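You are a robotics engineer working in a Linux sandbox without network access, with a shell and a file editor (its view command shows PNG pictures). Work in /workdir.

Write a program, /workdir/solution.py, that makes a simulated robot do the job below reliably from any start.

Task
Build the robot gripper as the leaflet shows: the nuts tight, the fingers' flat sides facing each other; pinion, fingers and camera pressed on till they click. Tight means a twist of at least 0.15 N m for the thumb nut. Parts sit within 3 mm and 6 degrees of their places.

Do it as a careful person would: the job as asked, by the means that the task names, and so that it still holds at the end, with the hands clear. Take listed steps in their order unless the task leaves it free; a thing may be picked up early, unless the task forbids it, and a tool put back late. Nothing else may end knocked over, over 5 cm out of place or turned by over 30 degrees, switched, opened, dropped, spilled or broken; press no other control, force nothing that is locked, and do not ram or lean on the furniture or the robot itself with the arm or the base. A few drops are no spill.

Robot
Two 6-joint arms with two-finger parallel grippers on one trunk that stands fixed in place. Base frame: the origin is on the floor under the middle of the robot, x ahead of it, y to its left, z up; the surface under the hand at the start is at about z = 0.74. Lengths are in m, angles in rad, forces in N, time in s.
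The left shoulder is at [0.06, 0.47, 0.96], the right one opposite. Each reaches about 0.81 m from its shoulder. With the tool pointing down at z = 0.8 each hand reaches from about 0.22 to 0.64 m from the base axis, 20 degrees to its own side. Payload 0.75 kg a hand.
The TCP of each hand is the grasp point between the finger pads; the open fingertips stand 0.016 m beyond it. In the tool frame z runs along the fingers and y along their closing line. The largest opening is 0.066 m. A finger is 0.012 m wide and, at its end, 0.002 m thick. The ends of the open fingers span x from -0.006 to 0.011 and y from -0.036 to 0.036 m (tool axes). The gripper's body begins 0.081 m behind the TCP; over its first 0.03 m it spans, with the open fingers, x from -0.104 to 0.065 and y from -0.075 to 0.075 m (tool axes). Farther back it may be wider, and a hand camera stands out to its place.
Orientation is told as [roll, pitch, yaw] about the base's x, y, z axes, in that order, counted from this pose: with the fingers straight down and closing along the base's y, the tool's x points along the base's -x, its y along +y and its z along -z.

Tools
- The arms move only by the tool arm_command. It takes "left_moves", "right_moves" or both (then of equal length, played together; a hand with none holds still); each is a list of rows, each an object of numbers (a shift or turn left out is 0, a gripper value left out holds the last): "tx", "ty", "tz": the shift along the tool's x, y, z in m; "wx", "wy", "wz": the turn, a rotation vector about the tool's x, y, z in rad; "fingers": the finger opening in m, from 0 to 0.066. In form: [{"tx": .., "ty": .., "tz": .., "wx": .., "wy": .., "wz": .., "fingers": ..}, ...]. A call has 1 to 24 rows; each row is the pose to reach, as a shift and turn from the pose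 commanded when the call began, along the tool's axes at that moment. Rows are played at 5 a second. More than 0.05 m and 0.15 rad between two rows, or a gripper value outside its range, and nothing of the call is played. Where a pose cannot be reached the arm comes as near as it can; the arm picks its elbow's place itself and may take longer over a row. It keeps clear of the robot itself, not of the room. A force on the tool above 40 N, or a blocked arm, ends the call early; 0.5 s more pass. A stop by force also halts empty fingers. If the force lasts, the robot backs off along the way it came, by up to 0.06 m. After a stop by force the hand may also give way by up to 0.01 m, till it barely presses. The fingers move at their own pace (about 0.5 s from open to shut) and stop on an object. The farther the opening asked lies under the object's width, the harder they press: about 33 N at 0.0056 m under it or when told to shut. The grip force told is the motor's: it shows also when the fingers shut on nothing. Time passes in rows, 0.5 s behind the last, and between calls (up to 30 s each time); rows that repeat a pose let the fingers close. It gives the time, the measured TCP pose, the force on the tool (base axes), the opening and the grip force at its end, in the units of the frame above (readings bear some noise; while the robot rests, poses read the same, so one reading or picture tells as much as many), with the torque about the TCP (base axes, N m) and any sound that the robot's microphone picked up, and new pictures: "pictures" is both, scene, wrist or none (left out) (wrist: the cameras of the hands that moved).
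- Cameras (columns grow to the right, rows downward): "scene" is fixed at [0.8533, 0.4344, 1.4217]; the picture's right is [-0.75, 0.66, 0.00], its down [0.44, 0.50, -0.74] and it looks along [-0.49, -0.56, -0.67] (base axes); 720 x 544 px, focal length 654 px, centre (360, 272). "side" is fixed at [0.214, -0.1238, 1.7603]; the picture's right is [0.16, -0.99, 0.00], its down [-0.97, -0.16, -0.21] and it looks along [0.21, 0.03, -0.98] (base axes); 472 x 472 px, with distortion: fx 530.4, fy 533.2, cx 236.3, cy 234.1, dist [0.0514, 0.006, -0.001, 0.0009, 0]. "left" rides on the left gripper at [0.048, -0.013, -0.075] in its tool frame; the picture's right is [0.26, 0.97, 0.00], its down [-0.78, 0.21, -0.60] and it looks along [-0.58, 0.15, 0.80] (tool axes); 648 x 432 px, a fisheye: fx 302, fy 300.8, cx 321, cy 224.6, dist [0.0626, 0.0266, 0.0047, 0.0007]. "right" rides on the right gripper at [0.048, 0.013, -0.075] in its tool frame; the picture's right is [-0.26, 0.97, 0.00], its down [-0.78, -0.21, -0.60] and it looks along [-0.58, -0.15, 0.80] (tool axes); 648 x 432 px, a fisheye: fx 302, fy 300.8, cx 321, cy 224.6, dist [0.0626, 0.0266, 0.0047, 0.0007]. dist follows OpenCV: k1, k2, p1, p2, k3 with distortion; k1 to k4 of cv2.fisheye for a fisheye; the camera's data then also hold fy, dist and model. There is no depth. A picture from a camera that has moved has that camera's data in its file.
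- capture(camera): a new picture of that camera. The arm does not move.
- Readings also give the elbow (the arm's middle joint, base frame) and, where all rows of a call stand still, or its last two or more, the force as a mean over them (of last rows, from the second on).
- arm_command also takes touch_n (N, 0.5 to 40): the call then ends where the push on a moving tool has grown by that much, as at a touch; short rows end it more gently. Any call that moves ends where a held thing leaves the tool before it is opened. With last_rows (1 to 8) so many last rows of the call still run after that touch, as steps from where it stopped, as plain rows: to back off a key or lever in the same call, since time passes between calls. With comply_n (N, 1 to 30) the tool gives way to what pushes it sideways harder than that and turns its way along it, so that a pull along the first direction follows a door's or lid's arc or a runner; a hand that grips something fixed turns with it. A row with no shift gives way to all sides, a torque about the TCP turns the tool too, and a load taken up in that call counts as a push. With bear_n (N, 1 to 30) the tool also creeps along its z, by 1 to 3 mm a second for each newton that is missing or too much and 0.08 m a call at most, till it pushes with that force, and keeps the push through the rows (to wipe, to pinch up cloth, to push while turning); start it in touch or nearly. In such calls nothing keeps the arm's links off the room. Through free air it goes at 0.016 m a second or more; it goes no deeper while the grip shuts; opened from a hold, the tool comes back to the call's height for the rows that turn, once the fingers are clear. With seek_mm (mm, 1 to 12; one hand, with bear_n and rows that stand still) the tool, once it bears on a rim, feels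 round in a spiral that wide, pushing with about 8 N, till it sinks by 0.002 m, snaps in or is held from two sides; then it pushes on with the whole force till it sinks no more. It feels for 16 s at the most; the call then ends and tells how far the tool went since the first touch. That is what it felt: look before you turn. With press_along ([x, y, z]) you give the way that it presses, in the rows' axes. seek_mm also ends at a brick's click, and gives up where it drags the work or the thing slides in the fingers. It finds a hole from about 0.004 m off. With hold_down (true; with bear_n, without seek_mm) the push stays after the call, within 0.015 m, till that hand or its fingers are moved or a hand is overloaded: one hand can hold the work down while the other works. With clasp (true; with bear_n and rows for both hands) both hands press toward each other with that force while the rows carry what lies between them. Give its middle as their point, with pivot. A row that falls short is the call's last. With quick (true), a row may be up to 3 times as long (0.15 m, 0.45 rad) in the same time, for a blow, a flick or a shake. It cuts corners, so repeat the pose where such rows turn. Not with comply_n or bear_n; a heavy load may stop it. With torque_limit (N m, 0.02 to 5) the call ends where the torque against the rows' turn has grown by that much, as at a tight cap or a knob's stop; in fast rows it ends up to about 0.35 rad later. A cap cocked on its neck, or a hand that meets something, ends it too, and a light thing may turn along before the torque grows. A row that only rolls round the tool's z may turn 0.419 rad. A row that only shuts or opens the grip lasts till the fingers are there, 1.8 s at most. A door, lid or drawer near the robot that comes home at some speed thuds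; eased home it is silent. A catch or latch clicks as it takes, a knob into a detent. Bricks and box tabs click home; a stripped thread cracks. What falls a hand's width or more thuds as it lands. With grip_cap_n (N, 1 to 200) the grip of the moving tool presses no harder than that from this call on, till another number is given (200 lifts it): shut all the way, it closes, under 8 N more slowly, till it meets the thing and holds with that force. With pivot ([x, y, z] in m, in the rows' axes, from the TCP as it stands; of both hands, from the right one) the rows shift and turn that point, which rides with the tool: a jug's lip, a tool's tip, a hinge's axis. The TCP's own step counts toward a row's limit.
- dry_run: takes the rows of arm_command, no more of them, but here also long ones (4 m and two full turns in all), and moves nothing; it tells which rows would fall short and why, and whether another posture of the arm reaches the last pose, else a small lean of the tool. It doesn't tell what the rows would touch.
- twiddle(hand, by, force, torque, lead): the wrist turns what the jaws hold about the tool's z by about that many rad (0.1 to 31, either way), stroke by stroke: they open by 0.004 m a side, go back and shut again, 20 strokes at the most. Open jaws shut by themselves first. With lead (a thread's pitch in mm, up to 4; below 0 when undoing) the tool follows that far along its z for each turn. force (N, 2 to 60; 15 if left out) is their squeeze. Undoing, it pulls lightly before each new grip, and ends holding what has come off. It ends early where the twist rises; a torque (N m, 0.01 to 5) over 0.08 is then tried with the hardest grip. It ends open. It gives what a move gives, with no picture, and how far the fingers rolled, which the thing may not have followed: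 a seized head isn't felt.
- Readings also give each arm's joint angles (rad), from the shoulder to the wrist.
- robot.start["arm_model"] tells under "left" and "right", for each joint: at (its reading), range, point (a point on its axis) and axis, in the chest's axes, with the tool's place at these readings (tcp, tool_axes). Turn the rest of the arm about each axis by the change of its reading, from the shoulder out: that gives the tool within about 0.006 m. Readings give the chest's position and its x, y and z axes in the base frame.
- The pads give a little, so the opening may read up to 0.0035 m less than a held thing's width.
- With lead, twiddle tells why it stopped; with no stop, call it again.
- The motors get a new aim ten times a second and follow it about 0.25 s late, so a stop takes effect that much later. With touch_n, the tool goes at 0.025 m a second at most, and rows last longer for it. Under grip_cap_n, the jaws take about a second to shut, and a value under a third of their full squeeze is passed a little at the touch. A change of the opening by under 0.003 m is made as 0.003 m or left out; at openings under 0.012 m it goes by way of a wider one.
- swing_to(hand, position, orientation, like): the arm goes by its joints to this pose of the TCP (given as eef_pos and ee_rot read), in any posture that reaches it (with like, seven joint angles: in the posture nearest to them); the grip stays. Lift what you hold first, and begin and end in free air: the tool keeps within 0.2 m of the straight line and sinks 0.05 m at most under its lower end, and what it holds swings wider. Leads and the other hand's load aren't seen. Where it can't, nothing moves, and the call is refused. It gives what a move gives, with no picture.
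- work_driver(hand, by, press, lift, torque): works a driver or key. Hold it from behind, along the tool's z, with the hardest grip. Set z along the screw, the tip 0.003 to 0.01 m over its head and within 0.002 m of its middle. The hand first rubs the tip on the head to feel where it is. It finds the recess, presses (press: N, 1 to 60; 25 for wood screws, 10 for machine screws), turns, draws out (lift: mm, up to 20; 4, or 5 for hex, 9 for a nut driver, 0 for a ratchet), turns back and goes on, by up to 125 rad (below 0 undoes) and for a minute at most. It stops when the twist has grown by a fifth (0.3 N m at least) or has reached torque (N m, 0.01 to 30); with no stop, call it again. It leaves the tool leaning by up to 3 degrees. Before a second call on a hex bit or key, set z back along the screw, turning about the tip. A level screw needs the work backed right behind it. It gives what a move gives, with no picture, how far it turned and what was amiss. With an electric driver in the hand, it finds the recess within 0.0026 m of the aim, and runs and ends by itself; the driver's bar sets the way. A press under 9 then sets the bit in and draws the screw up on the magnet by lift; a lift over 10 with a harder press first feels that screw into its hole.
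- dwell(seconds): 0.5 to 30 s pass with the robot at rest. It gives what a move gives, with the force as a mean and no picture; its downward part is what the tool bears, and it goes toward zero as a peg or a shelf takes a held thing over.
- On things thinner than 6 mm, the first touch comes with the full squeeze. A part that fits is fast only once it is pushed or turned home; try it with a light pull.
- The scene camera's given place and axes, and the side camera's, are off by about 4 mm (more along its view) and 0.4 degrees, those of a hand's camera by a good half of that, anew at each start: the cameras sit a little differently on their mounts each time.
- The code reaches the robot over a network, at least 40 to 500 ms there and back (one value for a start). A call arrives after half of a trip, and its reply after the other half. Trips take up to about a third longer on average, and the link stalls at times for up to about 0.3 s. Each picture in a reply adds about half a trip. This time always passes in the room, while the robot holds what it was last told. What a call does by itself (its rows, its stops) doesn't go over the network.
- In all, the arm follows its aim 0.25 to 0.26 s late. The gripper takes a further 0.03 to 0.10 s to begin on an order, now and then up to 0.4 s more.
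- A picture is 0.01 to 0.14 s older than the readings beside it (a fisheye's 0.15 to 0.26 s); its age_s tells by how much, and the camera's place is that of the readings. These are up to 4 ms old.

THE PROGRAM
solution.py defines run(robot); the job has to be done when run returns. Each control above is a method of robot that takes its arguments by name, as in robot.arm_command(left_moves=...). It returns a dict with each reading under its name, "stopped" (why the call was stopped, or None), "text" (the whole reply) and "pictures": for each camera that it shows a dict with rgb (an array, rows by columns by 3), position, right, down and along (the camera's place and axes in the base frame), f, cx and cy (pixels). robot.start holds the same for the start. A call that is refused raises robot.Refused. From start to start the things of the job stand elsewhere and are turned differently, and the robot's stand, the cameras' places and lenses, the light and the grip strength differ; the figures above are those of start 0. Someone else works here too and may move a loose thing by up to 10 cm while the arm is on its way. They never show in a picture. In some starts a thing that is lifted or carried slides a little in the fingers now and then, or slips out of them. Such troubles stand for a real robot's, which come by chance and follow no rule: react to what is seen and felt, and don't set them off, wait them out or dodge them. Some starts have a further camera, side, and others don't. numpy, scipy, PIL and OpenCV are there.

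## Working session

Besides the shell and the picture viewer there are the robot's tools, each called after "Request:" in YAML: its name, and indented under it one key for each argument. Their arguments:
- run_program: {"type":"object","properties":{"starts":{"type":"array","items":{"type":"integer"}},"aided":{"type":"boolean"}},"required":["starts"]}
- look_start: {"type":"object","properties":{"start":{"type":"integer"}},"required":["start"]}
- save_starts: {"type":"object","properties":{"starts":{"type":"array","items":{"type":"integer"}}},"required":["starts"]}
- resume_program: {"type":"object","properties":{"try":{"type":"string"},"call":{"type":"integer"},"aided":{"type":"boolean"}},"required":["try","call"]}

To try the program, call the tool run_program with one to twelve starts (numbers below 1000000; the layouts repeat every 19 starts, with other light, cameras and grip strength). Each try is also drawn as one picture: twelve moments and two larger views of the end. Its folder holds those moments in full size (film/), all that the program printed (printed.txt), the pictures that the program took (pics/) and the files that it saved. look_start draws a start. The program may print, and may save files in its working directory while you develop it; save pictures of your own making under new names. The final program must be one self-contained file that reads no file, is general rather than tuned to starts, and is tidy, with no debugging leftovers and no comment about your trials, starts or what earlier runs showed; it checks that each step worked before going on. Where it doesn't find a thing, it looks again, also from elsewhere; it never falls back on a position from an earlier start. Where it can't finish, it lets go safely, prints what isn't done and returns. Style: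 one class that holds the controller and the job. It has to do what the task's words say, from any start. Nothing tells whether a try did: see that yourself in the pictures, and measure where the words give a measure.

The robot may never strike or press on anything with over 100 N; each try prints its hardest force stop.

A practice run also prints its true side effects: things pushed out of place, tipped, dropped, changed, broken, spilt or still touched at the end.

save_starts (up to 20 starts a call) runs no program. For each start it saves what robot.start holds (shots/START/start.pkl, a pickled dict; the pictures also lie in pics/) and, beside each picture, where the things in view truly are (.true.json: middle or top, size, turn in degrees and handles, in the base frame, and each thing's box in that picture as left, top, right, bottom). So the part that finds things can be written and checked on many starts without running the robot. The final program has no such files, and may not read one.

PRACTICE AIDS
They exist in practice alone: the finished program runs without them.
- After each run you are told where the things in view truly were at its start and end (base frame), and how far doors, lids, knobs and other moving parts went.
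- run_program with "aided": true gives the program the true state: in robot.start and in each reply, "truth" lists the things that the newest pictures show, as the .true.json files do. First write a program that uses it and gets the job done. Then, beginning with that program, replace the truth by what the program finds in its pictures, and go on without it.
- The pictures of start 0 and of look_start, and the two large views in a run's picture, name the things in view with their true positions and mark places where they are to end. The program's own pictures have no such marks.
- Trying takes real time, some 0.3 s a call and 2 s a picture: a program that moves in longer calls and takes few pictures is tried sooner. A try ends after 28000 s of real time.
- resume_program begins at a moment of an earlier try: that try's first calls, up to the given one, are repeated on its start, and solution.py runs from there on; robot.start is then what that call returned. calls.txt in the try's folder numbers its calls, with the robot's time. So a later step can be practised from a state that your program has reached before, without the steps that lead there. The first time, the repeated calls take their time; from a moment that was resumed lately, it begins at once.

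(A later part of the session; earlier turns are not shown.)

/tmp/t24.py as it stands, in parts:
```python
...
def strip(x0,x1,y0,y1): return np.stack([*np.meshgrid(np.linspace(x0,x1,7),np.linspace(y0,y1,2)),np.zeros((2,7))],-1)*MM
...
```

```bash
cd /workdir && cat dev/exp.py | cut -c1-250; cat tmp/stub.py
```

```text
import sys; sys.path.insert(0,'/workdir/dev')
from dbg import *
import dbg,traceback,resource
cv2.setNumThreads(1)
Top=[v for v in vars(dbg._top).values() if isinstance(v,type) and issubclass(v,Core)]; Top=max(Top,key=lambda c:len(c.__mro__))
class Proxy:
    def __init__(s,r,n=0): s.r,s.n,s.start,s.Refused=r,n,r.start,r.Refused
    def __getattr__(s,k):
        f=getattr(s.r,k)
        def g(*a,**kw):
            s.n+=1
            try: r=f(*a,**kw)
            except s.Refused as e: open('calls.log','a').write('%d %s REFUSED %s\n'%(s.n,k,e)); raise
            if 'text' in r:
                t=[l for l in r['text'].split('\n') if l and not l.startswith(('left_','right_','chest','time_s','right joints allow','left joints allow'))]
                open('calls.log','a').write('%d %.1f %s %s\n'%(s.n,r.get('time_s',0),k,t or ''))
            return r
        return g
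def r1(x,k=1e3): return (np.asarray(x)*k).round(1)
class Dev(Top):
    pic=0; hp=0
    def hand_view(s,arm,picture=None):
        v=Top.hand_view(s,arm,picture); v.rgb=np.asarray(s.reply['pictures'][arm.name]['rgb']); return v
    def shot(s,tag,view,groups,camera=None,**k):
        s.pic+=1
        try: cv2.imwrite('%03d_%s.jpg'%(s.pic,tag),overlay(view,groups,camera,**k)[...,::-1],[1,88])
        except Exception as e: s.say('no shot',e)
        return '#%d'%s.pic
    def say(s,*a):
        t=' '.join(str(x) for x in ('[%d %.0f]'%(s.robot.n,s.reply['time_s']),*a)); open('log.txt','a').write(t+'\n')
    def heard(s):
        return sorted(set(l[:70] for l in s.reply['text'].split('\n') if l and not l.startswith(('left_','right_','chest','time','stops so far','right joints allow','left joints allow','Pictures','pictures')))) or ''
    def rel(s,p): return (move(inverse(s.base)@p.pose,p.kind.shape.middle)*1e3).round()
    def asm(s,b): return [(sh,b@N) for sh,N in s.assembly()]
    def lg(s,arm): return ((s.lag(arm)-leads(arm,arm.q)[0])*1e3).round().astype(int)
    def note(s,tag,*a):
        if tag=='inspect': v,p,r=a; s.say(tag,p.kind.name,'%.2f rival %.2f tilt %.0f'%(p.score,r,np.degrees(np.arccos(np.clip(p.pose[2,2],-1,1)))),s.rel(p),s.shot(tag,v,[[(p.kind.shape,p.pose)]]))
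        elif tag=='anchor': s.say(tag,a[0].name,a[0].anchored,s.lg(a[0]))
        elif tag=='base': s.say(tag,'%.2f %d'%(a[1].support,a[1].count))
        elif tag=='geometry': s.geo='rms %.2f'%np.sqrt(np.mean(a[1]**2))
        elif tag=='survey': s.say(tag,len(a[0]))
        elif tag=='ready': s.say(tag,s.geo,pr(s.base).round(1),len(s.parts),[(p.kind.name,round(p.score,2)) for p in s.parts if p.score<0.75]); s.save('ready')
        elif tag=='open end': s.say(tag,'%.2f'%a[1],a[2])
        elif tag=='move': p,P=a; s.say('MOVE',p.kind.name,P.arm.name,'final' if P.final else 'down',[round(np.degrees(np.arccos(min(1,-(M@P.grip)[2,2])))) for M in (p.pose,P.place)],'elbow',[round(backward(P.arm.shoulder,M@P.grip)[2],2) for M in (p.p
        elif tag=='hover': v,f,p=a; s.say(tag,'%.2f'%f.score,pr(inverse(p.pose)@f.pose).round(1),s.shot(tag,v,[[(f.kind.shape,f.pose)]]))
        elif tag=='down': s.say(tag,pr(inverse(a[1])@a[0].tool).round(1))
        elif tag=='shut': s.say(tag,a[0].name,pr(inverse(a[1])@a[0].tool).round(1),'open %.1f of %.1f'%(a[0].opening*1e3,a[2].width*1e3),s.reply[a[0].name+'_grip_force'])
        elif tag=='hold': v,arm,f=a; c=contrast(v,arm.mount,arm.load.kind.shape,f.pose,arm.load.kind.colour); s.say(' ',tag,'sup %.2f n %d in %.2f'%(f.support,f.count,c.inside),pr(inverse(arm.load.hold)@f.pose).round(1),s.shot(tag,v,[[(arm.load.kind.
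        elif tag=='assembly':
            v,f,g=a; L=v.arm.load; s.last_asm=f.support
            s.say(' ',tag,'sup %.2f n %d'%(f.support,f.count),pr(inverse(s.base)@f.pose).round(1),s.shot(tag,v,[s.asm(f.pose)]+([[(L.kind.shape,v.tool@L.hold)]] if L else [])))
        elif tag=='slider': v,b,k,f,B,y,cn,sm=a; s.say(' ',tag,k,'y %.0f fill %.0f/%d sup %.2f n %d'%(y*1e3,sm,cn,f.support,f.count),r1(move(f.pose,PEG*(1,k,1))-PEG*(1,k,1)),r1(turn_vector(f.pose[:3,:3]),57.3),s.shot(tag,v,[[(sh,b@f.pose@N) for sh,N 
        elif tag=='try': job,e,arm,aside=a; s.say('TRY',job.step.name,job.landings,r1(e[:2]),'aim',r1(aside),'z %.1f'%((e[2]-job.step.depth)*1e3),r1(e[3:],57.3),'enc %.1f'%(arm.tool[2,3]*1e3),'Fz',arm.force[2],'bias',r1(job.bias[:3]),s.heard())
        elif tag=='sink': s.say('SINK','left %.1f'%(a[2]*1e3),'F',a[1].force,s.lg(a[1]),s.heard())
        elif tag=='press': s.say('PRESS',a[2],'dz %.1f'%(a[3]*1e3),'F',a[1].force,s.heard())
        elif tag=='home': job,e,arm=a; s.say('HOME',r1(e[:3]),r1(e[3:],57.3),'F',arm.force,'snap' in s.sounds)
        elif tag=='nudge': s.say('NUDGE',a[0].name,r1(a[1]),'ahead',r1(a[2]),'open',r1(a[0].opening),s.heard())
        elif tag=='started': s.say('STARTED',r1(a[1][:3]),a[2],s.heard())
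        elif tag=='turned': s.say(' ',tag,(a[1] or '')[:60],'twist %.2f'%a[2],s.lg(a[0]),a[0].force,s.reply[a[0].name+'_wrist_torque'])
        elif tag=='creep': s.say(' ',tag,a[1],'twist %.2f'%a[2],'q5 %.3f'%a[0].q[5],s.lg(a[0]),s.reply[a[0].name+'_wrist_torque'],'%.1f'%(a[0].opening*1e3),s.heard())
        elif tag=='stroke': st,arm,d,n,tight=a; s.say('STROKE',arm.name,'tilt %.0f'%np.degrees(np.arccos(min(1,-arm.tool[2,2]))),d,'of',n-1,'turns %.2f'%(st.turned/6.283),tight,'%.1f'%(arm.opening*1e3))
        elif tag=='placed':
            v,p,f,b,fill=a; s.say('PLACED',p.kind.name,'sup %.2f n %d fill %.2f'%(f.support,f.count,fill),r1(move(f.pose,p.kind.shape.middle)-move(p.place,p.kind.shape.middle)),r1(turn_vector(f.pose[:3,:3]@p.goal[:3,:3].T),57.3),s.shot(tag,v,[[(p.kin
        elif tag=='fetched': s.save('held%d'%s.no(a[0]))
        elif tag=='trouble':
            s.say('TROUBLE',a[0] if isinstance(a[0],Trouble) else 'EXC '+traceback.format_exc()); s.troubles=getattr(s,'troubles',0)+1
            if s.troubles>s.most_troubles: raise SystemExit
        elif tag=='done': s.say('DONE',s.no(a[0]),a[0].name,'cpu %.0f'%time.process_time(),'mem',resource.getrusage(0).ru_maxrss//1024); s.save('done%d'%s.no(a[0])); s.after(s.no(a[0]))
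        elif tag=='log': s.say(*a)
    most_troubles=8; last=99
    def after(s,i):
        if i>=s.last: raise SystemExit
    def no(s,st): return [x is st for x in s.steps].index(True)
    def save(s,name):
        r,rep=s.robot,s.reply; s.robot=None; s.reply={k:v for k,v in rep.items() if k!='pictures'}
        G={k:v.grips for k,v in s.kit.items()}
        for k in s.kit.values(): k.grips=None
        pickle.dump((r.n,s.__dict__),open('ck_%s.pkl'%name,'wb')); s.robot,s.reply=r,rep; s.say('ck',name,r.n)
        for k,v in s.kit.items(): v.grips=G[k]
def restore(robot,path,cls=Dev):
    n,d=pickle.load(open(path,'rb')); c=cls.__new__(cls); c.__dict__.update(d); c.robot=Proxy(robot,n)
    for k,v in make_kit().items(): c.kit[k].__dict__.update(v.__dict__)
    for a,b in zip(c.steps,steps_of_leaflet()): a.depth=b.depth; a.number=b.number; a.__dict__.setdefault('doubts',0); a.__dict__.setdefault('turned',0); a.__dict__.setdefault('firm_at',None)
    c.base_shape,c.base_red=base_shape(); c.fixtures=fixture_shapes(); c.trouble=None
    c.troubles=0
    for p in c.parts: p.__dict__.setdefault('handy',False); p.__dict__.setdefault('sure',0)
    if 'time_s' in robot.start: c.take_readings(robot.start)
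    return c
def load_ck(path):
    n,d=pickle.load(open(path,'rb')); c=Dev.__new__(Dev); c.__dict__.update(d); return c
def guarded(c,f):
    try: f()
    except SystemExit: pass
    except Exception: c.say('CRASH',traceback.format_exc()); print('CRASH',traceback.format_exc()[-300:])
    print('done',sum(s.done for s in c.steps),'troubles',getattr(c,'troubles',0),'calls',c.robot.n,'time %.0f'%c.reply['time_s'])

def go_on(c):
    def f():
        for arm in c.arms:
            if arm.load and arm.load.job:
                try: c.finish_part(arm,arm.load.job)
                except Trouble as e: c.note('trouble',e); c.persist(c.recover)
        c.finish(c.build())
    guarded(c,f)
import sys; sys.path.insert(0,'/workdir/dev')
from exp import *
def run(robot):
    c=Dev(Proxy(robot)); guarded(c,c.run)
```

```bash
cd /workdir && python - <<'E'
import glob,re
for f in sorted(glob.glob('runs/04[0-3]_start*/log.txt')):
    L=open(f).read().split('\n'); name=None; last=None; hold=None; out=[]
    for l in L:
        m=re.search(r'TRY (\w+) (\d+) (\[.*?\]) aim .*? z (\S+) .* enc (\S+)',l)
        if m: name=m.group(1); last=(m.group(2),m.group(4)); dz=None;sink=None
        if '  hold sup' in l: hold=re.search(r'sup (\S+).*(\[.*?\]) #',l).groups()
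        if 'SINK' in l: sink=re.search(r'left (\S+)',l).group(1)
        if 'PRESS' in l: dz=re.search(r'dz (\S+)',l).group(1)
        if 'HOME' in l and name=='pad':
            print(f[5:17].replace('_start',':').strip('/l'),'n%s z%s sink %s dz %s'%(*last,sink,dz),'|',re.sub(r'\s+',' ',hold[1]),'|',re.sub(r'\s+',' ',l[l.index('HOME')+5:l.index(' F ')]))
E
```

```text
040:50 n2 z-7.2 sink 1.4 dz -0.7 | [ 0.1 0.1 0.7 -0.3 0.1 0. ] | [-0.1 0. 1.5] [ 0.5 0.4 -0.3]
040:50 n4 z-1.3 sink None dz -14.9 | [ 0.1 -0.2 1. 0. 0.2 -0.1] | [-0.5 -1.6 0.5] [-0.4 0.6 0.5]
040:51 n2 z-5.0 sink 1.1 dz -0.3 | [-0. -0.2 -0.1 -0.3 0.2 -0. ] | [-0.1 0.8 0.5] [-0. 0.3 0.2]
040:51 n2 z-4.1 sink 0.5 dz -0.4 | [-0.2 -0.1 -0.2 -0.3 0.1 -0.1] | [0.5 0.2 0.1] [ 0.4 -0.5 -0.4]
040:58 n2 z-2.4 sink -1.2 dz -0.4 | [-0. -0. 1.4 -0.8 0. 0.1] | [-1.4 -0.9 -1.2] [0. 0.3 0.1]
040:58 n2 z-4.0 sink 1.2 dz -0.7 | [0.2 0.2 0.7 0.3 0.1 0.1] | [ 0.9 -0.5 0.7] [ 1.5 0.5 -0.9]
040:59 n2 z-6.2 sink 1.5 dz -0.1 | [-0. 0. 0.3 -0.7 -0.1 -0.2] | [-0.2 0.6 2.2] [-0.5 -0.3 -0.2]
040:59 n2 z-2.2 sink None dz -12.7 | [-0. -0.2 0.8 0.1 -0.1 -0.1] | [0.2 0.7 2.6] [-0.5 0.4 -0.1]
040:60 n2 z-2.2 sink 3.0 dz -0.2 | [-0.2 0. 0.5 -0.3 -0. 0.1] | [-0.6 0.2 3.3] [ 0.2 -0.6 -0.4]
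040:60 n10 z-2.1 sink None dz -21.7 | [ 0.1 -1.1 0.3 -0.5 0. -0.1] | [ -2.9 -10.2 -6.8] [-2.6 1.2 -0.6]
040:60 n3 z-6.3 sink 1.5 dz -0.5 | [-0. -0.2 0.9 -0.2 0. -0.2] | [-0.2 -0.1 1.6] [ 0.1 0.1 -0.6]
040:62 n2 z-5.8 sink 2.2 dz -0.5 | [-0.1 -0.3 -0.1 -0.4 0. -0.2] | [0. 1.4 2.8] [ 0.2 -0.5 -0.3]
040:62 n2 z-7.4 sink 1.4 dz -0.5 | [-0.1 -0.1 0.2 -1. 0.1 -0.1] | [0.1 0.6 1.4] [-0.5 -0. 0.2]
040:64 n2 z-4.8 sink -0.1 dz -0.5 | [ 0. -0.5 0.3 -0.7 -0.5 0.1] | [-0. -0.9 -0.3] [-0.1 -0.4 -0. ]
040:64 n2 z-1.7 sink None dz -15.6 | [ 0.1 -0.2 0.8 0.1 0. -0.1] | [ 0.6 -0.6 -0.5] [ 0.7 0.3 -0. ]
040:65 n3 z-5.1 sink 1.7 dz -0.4 | [-0.3 -0.1 0.3 -1.1 0. -0.1] | [-0.2 0.7 2.2] [-0.6 0.1 0.3]
040:67 n3 z-2.5 sink 8.6 dz -7.8 | [ 0. -0.4 -0.1 0.9 -0.2 0.1] | [0. 1.2 1.5] [ 0.9 -0.1 0.1]
040:67 n2 z-3.2 sink 7.5 dz -10.0 | [ 0.2 0. 0.9 -0.3 0. 0. ] | [ 1.7 0.2 -0.6] [-0.1 0.5 0.1]
040:68 n2 z-3.6 sink 0.9 dz -0.5 | [-0. 0. 0.7 -0.8 0. 0. ] | [-0.1 -0.5 0.5] [ 0.2 0.2 -0. ]
040:68 n3 z-5.2 sink 1.8 dz -0.9 | [-0.1 0.1 0.5 0.1 -0.1 0.1] | [0. 0.5 0.9] [0.6 0.6 0.1]
040:74 n2 z-5.5 sink 0.5 dz -0.6 | [ 0.2 0.2 1.1 0.2 0.2 -0.4] | [-0.6 0.3 0.1] [0.5 0.8 0.3]
040:74 n5 z-3.0 sink 1.3 dz -0.5 | [-0. -0. 0.4 -0.4 -0.1 0.1] | [ 0.3 -0.3 2.9] [-0. 0.4 -0.6]
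040:93 n2 z-3.0 sink 1.8 dz -0.6 | [ 0.2 -0.5 -1.2 -0.6 0.1 0.2] | [ 0.1 -0.9 1.8] [ 0.7 0.6 -0.4]
040:93 n17 z-6.9 sink 4.4 dz -6.6 | [ 0. -0.3 1. 0.1 0. 0. ] | [ 0.8 -0.2 -1.7] [-0.8 1.2 -0.1]
042:103 n5 z-2.3 sink -0.1 dz -0.7 | [ 0. 0.1 0.5 -0.5 0.1 -0.2] | [-0.2 0.1 -1.2] [ 1.6 0.5 -0.4]
042:103 n4 z-2.2 sink None dz -15.8 | [ 0. 0.2 0.4 0.1 0.2 -0.2] | [-0.4 -0.3 -0.8] [-0. 0.8 -0.5]
042:112 n2 z-2.7 sink 2.5 dz -0.5 | [ 0.2 -0.1 -0.2 -0.3 0.1 0.2] | [ 0.1 -0.7 1.9] [1. 0.4 0.3]
042:112 n2 z-4.6 sink 2.5 dz -9.7 | [0. 0. 1. 0.1 0.1 0.1] | [-1. -1.3 -7. ] [-0.1 1.2 0.2]
042:69 n2 z-4.7 sink 0.6 dz -0.4 | [-0. 0.2 1.3 -0.1 0.1 -0. ] | [-0.7 -0.2 1.5] [-0.1 0.5 -0. ]
042:69 n2 z-2.3 sink 10.6 dz -10.6 | [ 0.3 0.1 0.7 0.3 0.2 -0. ] | [0.3 0.1 0.3] [ 0.9 0.7 -0.3]
042:76 n2 z-2.7 sink 13.5 dz -17.0 | [ 0.1 -0.4 1. -0.3 0.3 -0. ] | [-0.3 -0.9 -2.7] [-1.1 0.9 -0.2]
042:76 n3 z-7.1 sink 0.6 dz -0.1 | [ 0.1 0.1 0.7 -1. -0.1 -0.3] | [0. 0.4 0.8] [-0.5 -0.2 -0.5]
042:78 n6 z-1.4 sink None dz -6.9 | [0.2 0.1 0.9 0.2 0.2 0. ] | [-1.8 -2.2 8.7] [ 0.1 -0. -0.4]
042:78 n7 z-3.0 sink 13.3 dz -0.7 | [-0.3 0.1 -0.9 0.1 0.3 -0. ] | [-3.7 1.4 13.2] [ 0.1 2.1 -0.4]
042:78 n9 z-3.7 sink 9.6 dz -25.5 | [-0.3 0. -0.7 0.4 -0.2 0.3] | [ -3.7 -24.4 -16.1] [-1.5 2.6 -1.5]
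042:78 n2 z-6.3 sink 0.3 dz -0.3 | [-0. -0.2 0.5 0.7 0. -0.2] | [-0.3 0. 0.1] [-0.6 -0.3 -0.6]
042:78 n2 z-5.9 sink 1.6 dz -0.1 | [-0.1 -0.1 0.1 -0.3 -0. -0.3] | [0.2 0.4 1.1] [ 0. -0.5 -0.5]
042:79 n2 z-4.7 sink 8.5 dz -7.7 | [ 0. -0. 0.4 -0.6 0.2 -0.2] | [-0.2 0.7 0.8] [-0.6 0.5 -0.5]
042:79 n4 z-1.2 sink None dz -16.3 | [-0.1 0.2 1.5 -0.1 0. -0.1] | [-0.8 -0.1 -0.6] [-0.5 0.7 -0.1]
042:82 n3 z-6.1 sink 0.9 dz -0.6 | [-0.2 0.1 0.3 -0.1 0.3 0. ] | [-0. -1.1 0.4] [-0.3 0.3 0.3]
042:82 n2 z-2.9 sink 0.6 dz -0.5 | [-0.1 0. -0. -0.6 0.3 0. ] | [ 0.2 0.4 -0.1] [ 0.1 -0.1 -0.4]
042:83 n7 z-3.1 sink 0.5 dz -0.5 | [ 0.3 -0.3 0.3 -0.3 -0.1 0.1] | [ 0. -0.9 0.4] [-0.1 0. -0.1]
042:83 n2 z-5.6 sink 0.5 dz -0.4 | [-0.1 -0.2 -0.6 -0.1 0.2 -0.2] | [0.3 0.5 0.3] [ 0.5 0.6 -0.6]
042:84 n3 z-4.9 sink 1.6 dz -1.0 | [ 0. -0.1 0.1 -0.6 0.1 -0.1] | [-0. 0.8 1.2] [-1.4 0.1 -0.3]
042:84 n2 z-5.9 sink 1.6 dz -0.9 | [-0.1 -0.3 0.3 -1.6 0.3 -0. ] | [0.6 1.1 1.9] [-0.9 -0.1 -0.5]
042:86 n3 z-1.8 sink None dz -15.3 | [ 0.3 -0.7 -0.3 -0. -0.4 0.1] | [-0.6 2.7 -0.2] [ 0. 0.3 -1. ]
042:86 n3 z-7.3 sink -0.6 dz -0.0 | [-0.2 -0.3 -0.1 -1.1 -0.1 0.2] | [-0.1 0.3 -0.9] [-0.9 0.2 0.4]
042:89 n2 z-4.4 sink 2.5 dz -0.4 | [ 0. -0.1 -0.1 -0.7 -0.1 -0.2] | [-0.1 1. 3. ] [-0.1 -0.1 -0.1]
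042:89 n2 z-4.4 sink 1.7 dz -0.5 | [-0.1 -0.1 0.2 -1.1 0.1 -0.2] | [-0.1 0.5 1.6] [-0.3 -0.2 -0.3]
042:91 n3 z-5.1 sink 0.4 dz -0.1 | [-0.1 0.1 0.9 -0. 0. 0. ] | [-1.2 -0.5 1. ] [0. 0.3 0.4]
042:91 n16 z-4.7 sink 0.2 dz -0.1 | [-0.3 -0.7 -0.3 -0.1 0.2 -0.1] | [ 0.2 -1.4 0. ] [0.1 0.3 0.2]
043:110 n2 z-3.8 sink 1.5 dz -0.0 | [-0. 0.1 0.8 -0.1 -0. -0.2] | [0.7 0.9 4.5] [ 0.2 -0.1 -0.3]
043:110 n4 z-2.8 sink 0.2 dz -0.1 | [0.2 0. 0.5 0.3 0.2 0. ] | [-1.9 0.6 0.4] [ 0.8 0.5 -0. ]
043:122 n3 z-2.1 sink None dz -15.9 | [ 0.2 0.2 0.6 -0.3 0.1 -0.2] | [-0.5 -0.9 -1.1] [ 0.1 0.8 -0.2]
043:122 n3 z-4.2 sink 1.2 dz -0.6 | [ 0.2 0. -0.3 -0.2 -0.3 -0.1] | [0.5 0.4 1.7] [0.3 0.3 0. ]
043:77 n3 z-2.7 sink 1.8 dz -0.3 | [-0.1 -0. 0.8 -0.5 -0.1 -0. ] | [-0.4 0.4 1.4] [-0.1 -0.2 0.4]
043:77 n2 z-6.5 sink 8.6 dz -7.4 | [ 0. -0.1 0.5 -0. 0.1 0. ] | [ 1. -1.9 1.8] [0.3 1.1 0.1]
043:80 n2 z-1.3 sink None dz -13.8 | [ 0.1 -0.4 1.8 2.1 0.4 -0. ] | [-0.3 0.1 0.8] [2. 0.3 0.4]
043:80 n2 z-3.4 sink 0.6 dz -0.2 | [-0.1 0.1 0.4 -0.3 -0.3 0.2] | [0.5 0.3 1.5] [-0.2 -0.5 0.1]
043:81 n2 z-5.3 sink 1.6 dz -0.5 | [-0. -0. 0.2 -0.7 -0.2 -0.2] | [-0.1 1.1 3.3] [-0.6 -0.5 0.1]
043:81 n4 z-1.8 sink None dz -16.2 | [ 0.1 0.5 0.6 1. 0.5 -0.1] | [-0.3 -0.2 -1.1] [ 1.6 0.8 -0.2]
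043:85 n2 z-4.8 sink 1.7 dz -0.1 | [-0.2 -0.4 -0.4 -0.7 0.2 -0.1] | [-0. 0.5 1.3] [-0.2 -0.3 0.2]
043:85 n2 z-6.3 sink -1.1 dz -0.5 | [ 0. 0.3 0.7 0.5 -0.1 0.1] | [0.2 0.3 1.5] [ 1.3 -0.3 -0.3]
043:87 n2 z-6.3 sink 1.1 dz -0.4 | [ 0.2 0.1 0.6 -0.6 -0.1 0.1] | [-0.1 -0.6 0.9] [0.8 0.5 0.6]
043:87 n7 z-2.2 sink None dz -15.5 | [ 0.4 1.5 5.6 7.3 0.3 -0. ] | [-0.8 2.7 -1.2] [ 7.8 1. -0.3]
043:88 n4 z-4.5 sink 0.2 dz -0.5 | [ 0.1 0.4 1.5 0.4 0.2 -0.2] | [-0.4 -0.2 0.6] [0.2 0.4 0.2]
043:88 n2 z-1.6 sink None dz -15.8 | [ 0.1 -0.2 0.9 0.2 0.1 0. ] | [-0.8 0.6 -0.6] [-0.6 1.2 0.4]
043:90 n2 z-1.8 sink None dz -11.8 | [-0. -0. -0.2 0.1 0. 0.1] | [-0.7 0.2 3.2] [0. 0.7 0.5]
043:90 n3 z-1.9 sink None dz -12.2 | [ 0.1 -0. 0.4 0.1 0.1 0. ] | [-2.5 -0.6 1.1] [-0.5 0.8 0.2]
043:92 n2 z-5.6 sink 1.7 dz -0.2 | [-0.1 -0.1 0. -0.5 -0. -0.1] | [-0. 0.7 1.3] [-0.3 -0. 0. ]
043:92 n2 z-3.4 sink 1.2 dz -0.1 | [-0.1 0.1 0.7 0.3 0.2 -0.1] | [0.7 0.9 1. ] [ 0.3 -0.4 -0.4]
043:94 n3 z-5.6 sink 1.7 dz -0.4 | [ 0.1 -0.4 1. -0.4 0.1 -0.1] | [-0.8 -0.4 0.5] [ 0.1 0.2 -0.2]
043:94 n3 z-4.2 sink 9.4 dz -8.3 | [-0. 0.1 0.4 0.3 -0.1 0.1] | [ 0. -0.1 1.3] [ 0.3 -0.1 0.3]
043:97 n2 z-2.9 sink 9.6 dz -9.3 | [-0. 0.1 0.6 -0.4 0.1 -0.1] | [-1.1 0.1 0.6] [-0.5 -0.6 -0.4]
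043:97 n3 z-4.7 sink 6.4 dz -7.8 | [-0.1 0.5 2. 0.2 0.1 0.1] | [-0.4 -0.6 -1.5] [ 0.2 -0. -0.2]
```

```bash
cd /workdir && cat src/b_vision.py; sed -n 1,140p src/e_core.py
```

```text
from a_geo import *


# ---------------------------------------------------------------- pictures

MAT_COLOUR = np.array([150, 180, 205], np.float32)


def make_view(picture):
    """A picture with its lens and place; covers are (shape, pose in the camera's axes, margin) of what hides it."""
    image = cv2.GaussianBlur(np.asarray(picture['rgb']).astype(np.float32), (0, 0), 0.7)
    return Rec(image=image, lens=lens_of(picture), camera=place_of(picture), gain=np.ones(3, np.float32),
               covers=[], arm=None)


def in_picture(view, points):
    """Pixels of points given in the camera's axes, and which of them lie in the picture."""
    px = project(view.lens, points)
    h, w = view.image.shape[:2]
    inside = (points[..., 2] > 0.01) & (px > 3).all(-1) & (px < (w - 4, h - 4)).all(-1)
    if view.lens.fisheye:
        inside &= np.linalg.norm(px - view.lens.c, axis=-1) < 0.54 * w
    return px, inside


def likeness(rgb, colour):
    """From -1 to 1: how well balanced pixels match one of the kit's colours."""
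    logs = np.log(rgb + 8)
    u, v, light = logs[..., 0] - logs[..., 1], logs[..., 2] - logs[..., 1], rgb.max(-1)
    tests = {
        'red': lambda: [(u - 0.55) / 0.25, (v + 0.55) / 0.2],
        'blue': lambda: [(v - 0.4) / 0.12],
        'yellow': lambda: [(-v - 0.9 * u - 0.32) / 0.1, (0.36 - 0.15 * v - u) / 0.08],
        'orange': lambda: [(u - 0.34 + 0.15 * v) / 0.08, (-v - 0.35) / 0.15],
        'black': lambda: [(np.maximum(58, 118 - 190 * np.abs(u - v)) - light) / 15, (0.4 - np.abs(u)) / 0.1],
        'grey': lambda: [(np.clip(300 - 1300 * np.abs(u - v + 0.04), 58, 165) - light) / 15, (0.3 - np.abs(u)) / 0.1],
        'white': lambda: [(light - 90) / 20, (u - v + 0.14) / 0.07, (0.28 - u + v) / 0.07],
        'mat': lambda: [(light - 100) / 20, (v - u - 0.17) / 0.06, (0.55 - v + u) / 0.1],
    }
    return np.clip(np.minimum.reduce(tests[colour]()), -1, 1).astype(np.float32)


def seen_edges(view, shape, M, covers):
    """Indices of the edge points that a view shows of a shape at M; poses are in the camera's axes."""
    eye = inverse(M)[:3, 3]
    d = unit(eye - shape.points)
    f1, f2 = (d * shape.n1).sum(1), (d * shape.n2).sum(1)
    facing = np.where(shape.kind == 1, f1 * f2 < 0, np.maximum(f1, f2) > 0.03)
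    i = np.flatnonzero(facing | ~shape.convex & (shape.kind == 0))
    i = i[in_picture(view, move(M, shape.points[i]))[1]]
    for other, N, margin in covers:
        back = inverse(N)
        i = i[~blocked(other, back[:3, 3], move(back @ M, shape.points[i]), -margin)]
    return i[~blocked(shape, eye, shape.points[i])]


def contour_sides(shape, eye, i):
    """For edge points on a shape's contour the direction out of it, for the others zero."""
    across = unit(np.cross(shape.tangents[i], shape.points[i] - eye))
    hit = [blocked(shape, eye, eye + 3 * (shape.points[i] + s * 0.5 * MM * across - eye), 0) for s in (-1, 1)]
    return across * (hit[0].astype(float) - hit[1])[:, None]


def edge_lines(view, points, tangents):
    """Pixels of edge points (camera's axes), the edges' normals there, and the pixels gained along them per metre."""
    px, J = pixel_jacobian(view.lens, points)
    t = unit(np.einsum('nij,nj->ni', J, tangents))
    normal = np.stack([-t[:, 1], t[:, 0]], -1)
    return px, normal, np.einsum('ni,nij->nj', normal, J)


def edge_offsets(view, px, normal, edge, sigma):
    """For each point the offset of the picture's likeliest edge along its normal, and that edge's strength."""
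    reach = np.ceil(2.5 * sigma)
    s = np.arange(-reach - 1, reach + 1.01, 0.5)
    colours = sample(view.image, px[:, None] + normal[:, None] * s[None, :, None]) * view.gain
    level = colours.mean(-1)[:, 2:-2]
    colours = (colours / 128) ** 1.4 * 91
    slope = colours[:, 2:] - colours[:, :-2]
    total, count = slope.copy(), np.ones(len(px))
    for k in (1, 2):
        same = edge[k:] == edge[:-k]
        total[k:][same] += slope[:-k][same]
        total[:-k][same] += slope[k:][same]
        count[k:] += same
        count[:-k] += same
    g = np.sqrt((total ** 2).sum(-1)) / count[:, None]
    left, mid, right, s = g[:, :-2], g[:, 1:-1], g[:, 2:], s[2:-2]
    strength = mid ** 2 / (mid ** 2 + 0.4 * (level + 10) * (level / 128 + 0.01) ** 0.8)
    merit = np.where((mid >= left) & (mid > right), strength * np.exp(-0.5 * (s / sigma) ** 2), 0)
    rows, best = np.arange(len(px)), merit.argmax(1)
    a, b, c = left[rows, best], mid[rows, best], right[rows, best]
    offset = s[best] + 0.25 * np.clip((c - a) / np.maximum(2 * b - a - c, 1e-6), -1, 1)
    return offset, np.where(merit[rows, best] > 0, strength[rows, best], 0)


def colour_offsets(view, px, outward, colour, sigma):
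    """For each contour point the offset outward at which the colour ends, and how sharply it does."""
    reach = int(np.ceil(2 * sigma))
    s = np.arange(-reach - 3, reach + 3.01)
    like = likeness(sample(view.image, px[:, None] + outward[:, None] * s[None, :, None]) * view.gain, colour)
    step = (like[:, :-5] + like[:, 1:-4] + like[:, 2:-3] - like[:, 3:-2] - like[:, 4:-1] - like[:, 5:]) / 6
    s = s[2:-3] + 0.5
    best = (step * np.exp(-0.25 * (s / sigma) ** 2)).argmax(1)
    return s[best], np.clip(step[np.arange(len(px)), best], 0, 1)


def nudged(M, x, about):
    """A pose shifted by x[:3] and turned by x[3:] about a point."""
    R = turn(x[3:])
    return pose(R, about + x[:3] - R @ about) @ M


def fit(bodies, M, sights, spread, sigmas, colour=None, others=()):
    """Refine the pose M of a rigid group of (shape, pose) on the edges in some (view, camera pose).

    spread: how far M may be off, in shift and turn. sigmas: search widths in pixels, round by round;
    with a colour, those over 2 go by that colour's contour. others: (shape, pose) that may stand in front."""
    start, middle = M, move(bodies[0][1], bodies[0][0].middle)
    prior = np.diag(1 / np.asarray(spread, float) ** 2)
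    seen, known, support, count = [], np.zeros((6, 6)), 0.0, 0
    for round_, sigma in enumerate(sigmas):
        if round_ % 3 == 0:
            seen = [piece for view, camera in sights for piece in seen_pieces(bodies, M, view, camera, others, colour)]
        about = move(M, middle)
        known, pull, support, count = np.zeros((6, 6)), np.zeros(6), 0.0, 0
        for view, camera, points, tangents, edge, outward in seen:
            to_camera = inverse(camera) @ M
            px, normal, gain = edge_lines(view, move(to_camera, points), tangents @ to_camera[:3, :3].T)
            if colour and sigma > 2:
                side = np.sign((gain * (outward @ to_camera[:3, :3].T)).sum(1))
                offset, weight = colour_offsets(view, px, normal * side[:, None], colour, sigma)
                offset, weight = offset * side, weight * side ** 2
            else:
                offset, weight = edge_offsets(view, px, normal, edge, sigma)
            support += (weight * np.exp(-0.5 * (offset / 0.7) ** 2)).sum()
            count += len(px)
            weight = weight / (1 + (offset / (0.6 * sigma)) ** 2) / max(2, sigma) ** 2 * 2
            gain = gain @ camera[:3, :3].T
            J = np.hstack([gain, np.cross(move(M, points) - about, gain)])
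            known += J.T @ (J * weight[:, None])
            pull += J.T @ (weight * offset)
        gone = np.r_[about - move(start, middle), turn_vector(M[:3, :3] @ start[:3, :3].T)]
        M = nudged(M, np.linalg.solve(known + prior, pull - prior @ gone), about)
    return Rec(pose=M, known=known, support=support / (count + 10), count=count)


def seen_pieces(bodies, M, view, camera, others, colour):
    """The edge points that a view shows of each body of a group, in the group's axes."""
    back = inverse(camera)
    placed = [(shape, back @ M @ N, 0.3 * MM) for shape, N in bodies]
    front = view.covers + [(shape, back @ N, MM) for shape, N in others]
    for k, (shape, N) in enumerate(bodies):
        i = seen_edges(view, shape, placed[k][1], front + placed[:k] + placed[k + 1:])
        if len(i):
            outward = contour_sides(shape, inverse(placed[k][1])[:3, 3], i) @ N[:3, :3].T if colour else None
            yield view, camera, move(N, shape.points[i]), shape.tangents[i] @ N[:3, :3].T, shape.edge[i], outward


def paint(canvas, shape, M, focal, value=1, grow=0):
    """Draw the silhouette of a shape at M into the middle of a pinhole picture."""
    points = move(M, shape.corners)
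    px = points[:, :2] / np.maximum(points[:, 2:], 0.004) * focal + (len(canvas) - 1) / 2
    px = np.clip(px * 16, -3e5, 3e5).astype(np.int32)
    for solid in shape.slices:
        if points[solid, 2].max() > 0.004:
            hull = cv2.convexHull(px[solid])
            cv2.fillConvexPoly(canvas, hull, value, cv2.LINE_8, 4)
            if grow:
                cv2.polylines(canvas, [hull], True, value, 2 * grow, cv2.LINE_8, 4)
    return canvas


def make_patch(view, camera, point, half, size, others=()):
    """A square pinhole picture round a point, half metres to each side, with a mask of what is not hidden."""
    target = move(inverse(camera), point)
    along = unit(target)
    right = unit(np.cross([0, 1, 0], along))
    axes = pose(np.stack([right, np.cross(along, right), along], 1))
    focal = (size - 1) / 2 * np.linalg.norm(target) / half
    steps = (np.arange(size) - (size - 1) / 2) / focal
    grid = np.stack([*np.meshgrid(steps, steps), np.ones((size, size))], -1)
    px, inside = in_picture(view, grid @ axes[:3, :3].T)
    hidden = np.zeros((size, size), np.uint8)
    for shape, N, _ in view.covers:
        paint(hidden, shape, inverse(axes) @ N, focal, grow=1)
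    for shape, N in others:
        paint(hidden, shape, inverse(camera @ axes) @ N, focal)
    return Rec(rgb=sample(view.image, px) * view.gain, free=inside & (hidden == 0), focal=focal, camera=camera @ axes,
               ways=grid.reshape(-1, 3) @ (camera @ axes)[:3, :3].T)


def colour_fills(patch, groups, others):
    """For groups of the same shapes at different poses: how many pixels of a patch would show each group
    against a ground of another colour, and by how many more of these have its colours than not."""
    eye, colours = patch.camera[:3, 3], [shape.colours[0] for shape, _ in groups[0]]
    ground = entries(others, eye, patch.ways)
    nearest, distance = ground.argmin(0), ground.min(0)
    telling = np.array([patch.free.ravel() & (np.array([colour not in shape.colours for shape, _ in others])[nearest]
                                              | np.isinf(distance)) for colour in colours])
    likes, counts, sums = np.array([likeness(patch.rgb, colour).ravel() for colour in colours]), [], []
    for group in groups:
        own = entries(group, eye, patch.ways)
        shown = (own == own.min(0)) & (own < distance) & telling
        counts.append(shown.sum())
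        sums.append(likes[shown].sum())
    return np.array(counts), np.array(sums)


def stencil(shape, M, focal, size):
    """A shape's silhouette and a narrow band round it."""
    inner = paint(np.zeros((size, size), np.uint8), shape, M, focal)
    inner = cv2.erode(inner, np.ones((2, 2), np.uint8), anchor=(0, 0)) | cv2.erode(inner, np.ones((2, 2), np.uint8))
    return inner.astype(np.float32), (cv2.dilate(inner, np.ones((7, 7), np.uint8)) - inner).astype(np.float32)


def match_outlines(patch, colour, shape, poses, size):
    """Slide the silhouette of each pose over a patch; gives (contrast, pose turned to its best place)."""
    like = likeness(patch.rgb, colour) * patch.free
    eye, back, found = patch.camera[:3, 3], inverse(patch.camera), []
    for M in poses:
        inner, band = stencil(shape, back @ M, patch.focal, size)
        weights = inner / (inner.sum() + 1) - band / (band.sum() + 1)
        _, best, _, place = cv2.minMaxLoc(cv2.matchTemplate(like, weights, cv2.TM_CCORR))
        off = (np.array(place) - (len(like) - size) / 2) / patch.focal
        middle = move(M, shape.middle)
        ray = patch.camera[:3, :3] @ np.r_[off, 1]
        found.append((best / 2, M, eye + unit(ray) * np.linalg.norm(middle - eye) - middle))
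    return sorted(found, key=lambda item: -item[0])


def contrast(view, camera, shape, M, colour, others=()):
    """From -1 to 1, how well a shape at M fills a blot of its colour; and how much of it is in sight."""
    patch = make_patch(view, camera, move(M, shape.middle), 1.25 * shape.radius, 96, others)
    inner, band = stencil(shape, inverse(patch.camera) @ M, patch.focal, 96)
    like, inner_seen, band_seen = likeness(patch.rgb, colour), inner * patch.free, band * patch.free
    return Rec(inside=(like * inner_seen).sum() / (inner_seen.sum() + 5), seen=inner_seen.sum() / (inner.sum() + 1),
               outside=(like * band_seen).sum() / (band_seen.sum() + 5))
from d_kit import *


class Trouble(Exception):
    """A step did not work out and has to be taken again."""


class Core:

    def __init__(self, robot):
        self.robot = robot
        self.kit = make_kit()
        self.base_shape, self.base_red = base_shape()
        self.fixtures = fixture_shapes()
        self.base = None
        self.parts = []
        self.sounds, self.trouble = '', None
        self.decoys = []
        self.rng = np.random.default_rng(0)
        self.steps = steps_of_leaflet()
        start, self.arms = robot.start, []
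        for name, side in (('right', -1), ('left', 1)):
            read = read_pose(start, name)
            self.arms.append(Rec(
                name=name, side=side, aim=read, anchored=False, zero=np.zeros(6), load=None, parked=False,
                shoulder=np.add(start['chest position'], start['arm_model'][name]['point'][1]),
                mount=inverse(read) @ place_of(start['pictures'][name]), lens=lens_of(start['pictures'][name]),
                picture_size=np.shape(start['pictures'][name]['rgb'])[:2], gain=np.ones(3, np.float32)))
        self.take_readings(start)

    # ------------------------------------------------------------ moving

    def take_readings(self, reply):
        self.reply = reply
        for arm in self.arms:
            arm.read = read_pose(reply, arm.name)
            arm.q = backward(arm.shoulder, arm.read) + arm.zero
            arm.tool = forward(arm.shoulder, arm.q)
            arm.opening = reply[arm.name + '_opening']
            arm.force = np.array(reply[arm.name + '_ft_force'])

    def anchor(self, arm):
        """Tell the arm to rest where it is; after that its commanded pose is known exactly, and the other arm's is not."""
        for other in self.arms:
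            other.anchored = False
        aim = forward(arm.shoulder, arm.q - arm.zero + leads(arm, arm.q)[0])
        angles = Rotation.from_matrix(aim[:3, :3] @ DOWN.T).as_euler('xyz')
        try:
            self.take_readings(self.robot.swing_to(hand=arm.name, position=aim[:3, 3].tolist(), orientation=angles.tolist(),
                                                   like=self.reply[arm.name + '_joint angles']))
            arm.anchored = not self.reply['stopped']
        except self.robot.Refused:
            pass
        arm.aim = aim if arm.anchored else arm.read
        self.note('anchor', arm)

    def lag(self, arm):
        """How far each joint's command lies ahead of the joint."""
        return backward(arm.shoulder, arm.aim) + arm.zero - arm.q

    def send(self, arm, aims, fingers=None, **options):
        """Command these joint angles, one a row, drawn in where the arm would get too straight; gives the reason for a stop."""
        aims = np.array(aims) - arm.zero
        too_straight = np.maximum(0, np.maximum(0.26 - aims[:, 2], 2 * (aims[:, 1] + 0.16)))
        aims += too_straight[:, None] * (0, -0.5, 1, 0, -0.5, 0)
        poses = [arm.aim]
        for M in forward(arm.shoulder, aims):
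            last, step = poses[-1], twist_of(inverse(poses[-1]) @ M)
            n = int(max(np.linalg.norm(step[:3]) / 0.048, np.linalg.norm(step[3:]) / 0.145)) + 1
            poses += [last @ twist(step * i / n) for i in range(1, n)] + [M]
        del poses[0]
        while poses:
            back = inverse(arm.aim)
            chunk = list(itertools.takewhile(lambda M: angle_of(back @ M) < 3, poses[:24]))
            del poses[:len(chunk)]
            rows = [dict(zip(('tx', 'ty', 'tz', 'wx', 'wy', 'wz'), map(float, twist_of(back @ M)))) for M in chunk]
            if fingers is not None:
                rows[0]['fingers'] = float(np.clip(fingers, 0, WIDEST))
            wanted = {key: value for key, value in options.items() if not poses or key != 'pictures'}
            self.take_readings(self.robot.arm_command(**{arm.name + '_moves': rows}, **wanted))
            self.sounds += self.reply['text']
            arm.aim = chunk[-1]
            stopped = self.reply['stopped'] or ('a row fell short' if 'short by' in self.reply['text'] else None)
            if stopped:
                self.anchor(arm)
            if arm.load and arm.opening < 0.3 * arm.load.width:
                self.lose_load(arm)
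            if stopped:
                return stopped
        return None

    def lose_load(self, arm):
        name, arm.load = arm.load.kind.name, None
        raise Trouble(f'the {name} slipped out of the fingers')

    def drive(self, arm, aims, **options):
        """Command joint angles on a move that should run to its end."""
        stopped = self.send(arm, aims, **options)
        if stopped:
            raise Trouble(f'the {arm.name} arm was stopped: {stopped}')

    def aims_along(self, arm, path, rest=0):
        """The commands that take the joints through a path, leading each by what friction and sag hold it back."""
        q, (sag, friction), aims = arm.q, leads(arm, arm.q), []
        drag = np.clip(self.lag(arm) - sag, -friction, friction)
        for goal in path:
            sag, friction = leads(arm, goal)
            drag = drag + (friction * np.sign(goal - q) - drag) * np.minimum(1, np.abs(goal - q) / 0.002)
            aims.append(goal + sag + drag)
            q = goal
        return aims + aims[-1:] * rest

    def follow(self, arm, path, rest=0, **options):
        self.drive(arm, self.aims_along(arm, path, rest), **options)

    def relax(self, arm, **options):
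        """Take all push off the hand."""
        self.drive(arm, [arm.q + leads(arm, arm.q)[0]] * 2, **options)

    def straight(self, arm, start, goal, pace):
        """Joint angles along a straight line of the tool, at most pace metres apart."""
        way, spin = goal[:3, 3] - start[:3, 3], turn_vector(goal[:3, :3] @ start[:3, :3].T)
        n = max(2, int(max(np.linalg.norm(way), np.linalg.norm(spin) * 0.2) / pace) + 1)
        poses = [pose(turn(spin * s) @ start[:3, :3], start[:3, 3] + way * s) for s in np.arange(1, n + 1) / n]
        return list(backward(arm.shoulder, np.array(poses)))

    def glide(self, arm, goal, pace=0.008, **options):
        self.follow(arm, self.straight(arm, arm.tool, goal, pace), **options)

    def work_fingers(self, arm, opening, **options):
        """Open or shut the fingers while the arm stays as it is commanded."""
        self.drive(arm, [arm.q + self.lag(arm)], fingers=opening, **options)

    def raised(self, arm, tool, height):
        """A tool pose lifted by a height, and drawn in as far as the arm's reach asks."""
        wrist = tool[:3, 3] - HAND * tool[:3, 2] - arm.shoulder
        reach = np.clip(np.linalg.norm(wrist), 0.597, 0.5992)
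        out = min(np.hypot(*wrist[:2]), np.sqrt(reach ** 2 - (wrist[2] + height) ** 2))
        return shift(np.r_[unit(wrist[:2]) * out - wrist[:2], height]) @ tool
```

```bash
cd /workdir && grep -n "held13" runs/043_start87/log.txt; awk '/ck held13/,/DONE 13/' runs/043_start87/log.txt | cut -c1-170 | head -50; ls runs/043_start87/pics | tail -40 | tr '\n' ' '; nproc; free -g | head -2
```

```text
545:[635 1652] ck held13 635
[635 1652] ck held13 635
[637 1659]   hold sup 0.60 n 84 in 0.86 [-0.  -0.3 -1.1  0.8 -0.   0. ] #239
[637 1659]   assembly sup 0.75 n 739 [ 1.7 -0.9 -0.  -0.1 -0.1 -0.3] #240
[637 1659]   slider -1 y 1 fill 718/949 sup 0.56 n 251 [ 0.6  0.5 -0.1] [0.1 0.5 0.5] #241
[638 1662]   hold sup 0.65 n 83 in 0.84 [ 0.  -0.3 -0.8 -0.1  0.   0.1] #242
[638 1662]   assembly sup 0.74 n 748 [ 1.4 -1.   0.1 -0.2 -0.1 -0.3] #243
[638 1662]   slider -1 y 1 fill 701/978 sup 0.56 n 282 [ 0.8  0.5 -0.1] [0.1 0.3 0.8] #244
[638 1662] TRY pad 1 [0.4 1. ] aim [0. 0.] z 7.9 [0.3 0.2 0.4] enc 909.5 Fz 3.1 bias [-0.2 -0.8  0.7] 
[639 1666]   hold sup 0.58 n 86 in 0.89 [-0.1 -0.  -0.  -0.6  0.   0. ] #245
[639 1666]   assembly sup 0.75 n 715 [ 1.3 -0.7  0.  -0.2 -0.2 -0.4] #246
[639 1666]   slider -1 y 2 fill 639/802 sup 0.66 n 199 [ 0.2  1.3 -0. ] [0.  0.  0.1] #247
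[639 1666] TRY pad 2 [ 0.3 -0.5] aim [0. 0.] z -6.3 [0.5 0.  0.3] enc 895.3 Fz 1.1 bias [ 0.1 -1.   0.7] 
[641 1669] SINK left 1.1 F [ 2.6 -2.3 10.2] [ 0 19 15 -1 -7  5] 
[642 1671] PRESS 12 dz -0.1 F [-1.   0.3  9.8] 
[643 1672] PRESS 22 dz -0.4 F [ 5.2 -3.7 21.9] 
[644 1674] PRESS 22 dz -0.4 F [ 5.9 -5.2 22.2] 
[645 1675]   hold sup 0.61 n 106 in 0.89 [ 0.2  0.1  0.6 -0.6 -0.1  0.1] #248
[645 1675]   assembly sup 0.76 n 689 [ 1.7 -0.6  0.  -0.1 -0.4 -0.3] #249
[645 1675]   slider -1 y 2 fill 560/723 sup 0.61 n 198 [0.4 1.3 0. ] [0.  0.2 0.4] #250
[645 1675] HOME [-0.1 -0.6  0.9] [0.8 0.5 0.6] F [ 4.2 -3.4  0.4] False
[648 1679]   assembly sup 0.73 n 1298 [ 1.3 -0.8 -0.1 -0.1 -0.1 -0.3] #251
[648 1679]   slider -1 y 1 fill 1070/1459 sup 0.64 n 379 [ 0.4  0.9 -0. ] [ 0.  -0.2  0.8] #252
[648 1679]   slider 1 y -3 fill 895/1100 sup 0.72 n 307 [ 0.5 -2.8 -0.1] [ 0.1  0.1 -0. ] #253
[648 1679] PLACED pad sup 0.71 n 122 fill 0.76 [ 0.3 -0.3  1.2] [-0.4  0.4  1.3] #254
[648 1679] DONE 13 pad cpu 103 mem 246
723_left.json 723_left.png 724_left.json 724_left.png 725_left.json 725_left.png 726_left.json 726_left.png 727_left.json 727_left.png 731_left.json 731_left.png 734_left.json 734_left.png 735_left.json 735_left.png 736_left.json 736_left.png 739_left.json 739_left.png 740_left.json 740_left.png 741_left.json 741_left.png 742_left.json 742_left.png 747_left.json 747_left.png 750_left.json 750_left.png 753_right.json 753_right.png 756_left.json 756_left.png 758_left.json 758_left.png 759_left.json 759_left.png 760_left.json 760_left.png 2
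               total        used        free      shared  buff/cache   available
Mem:               3           0           3           0           0           3
```

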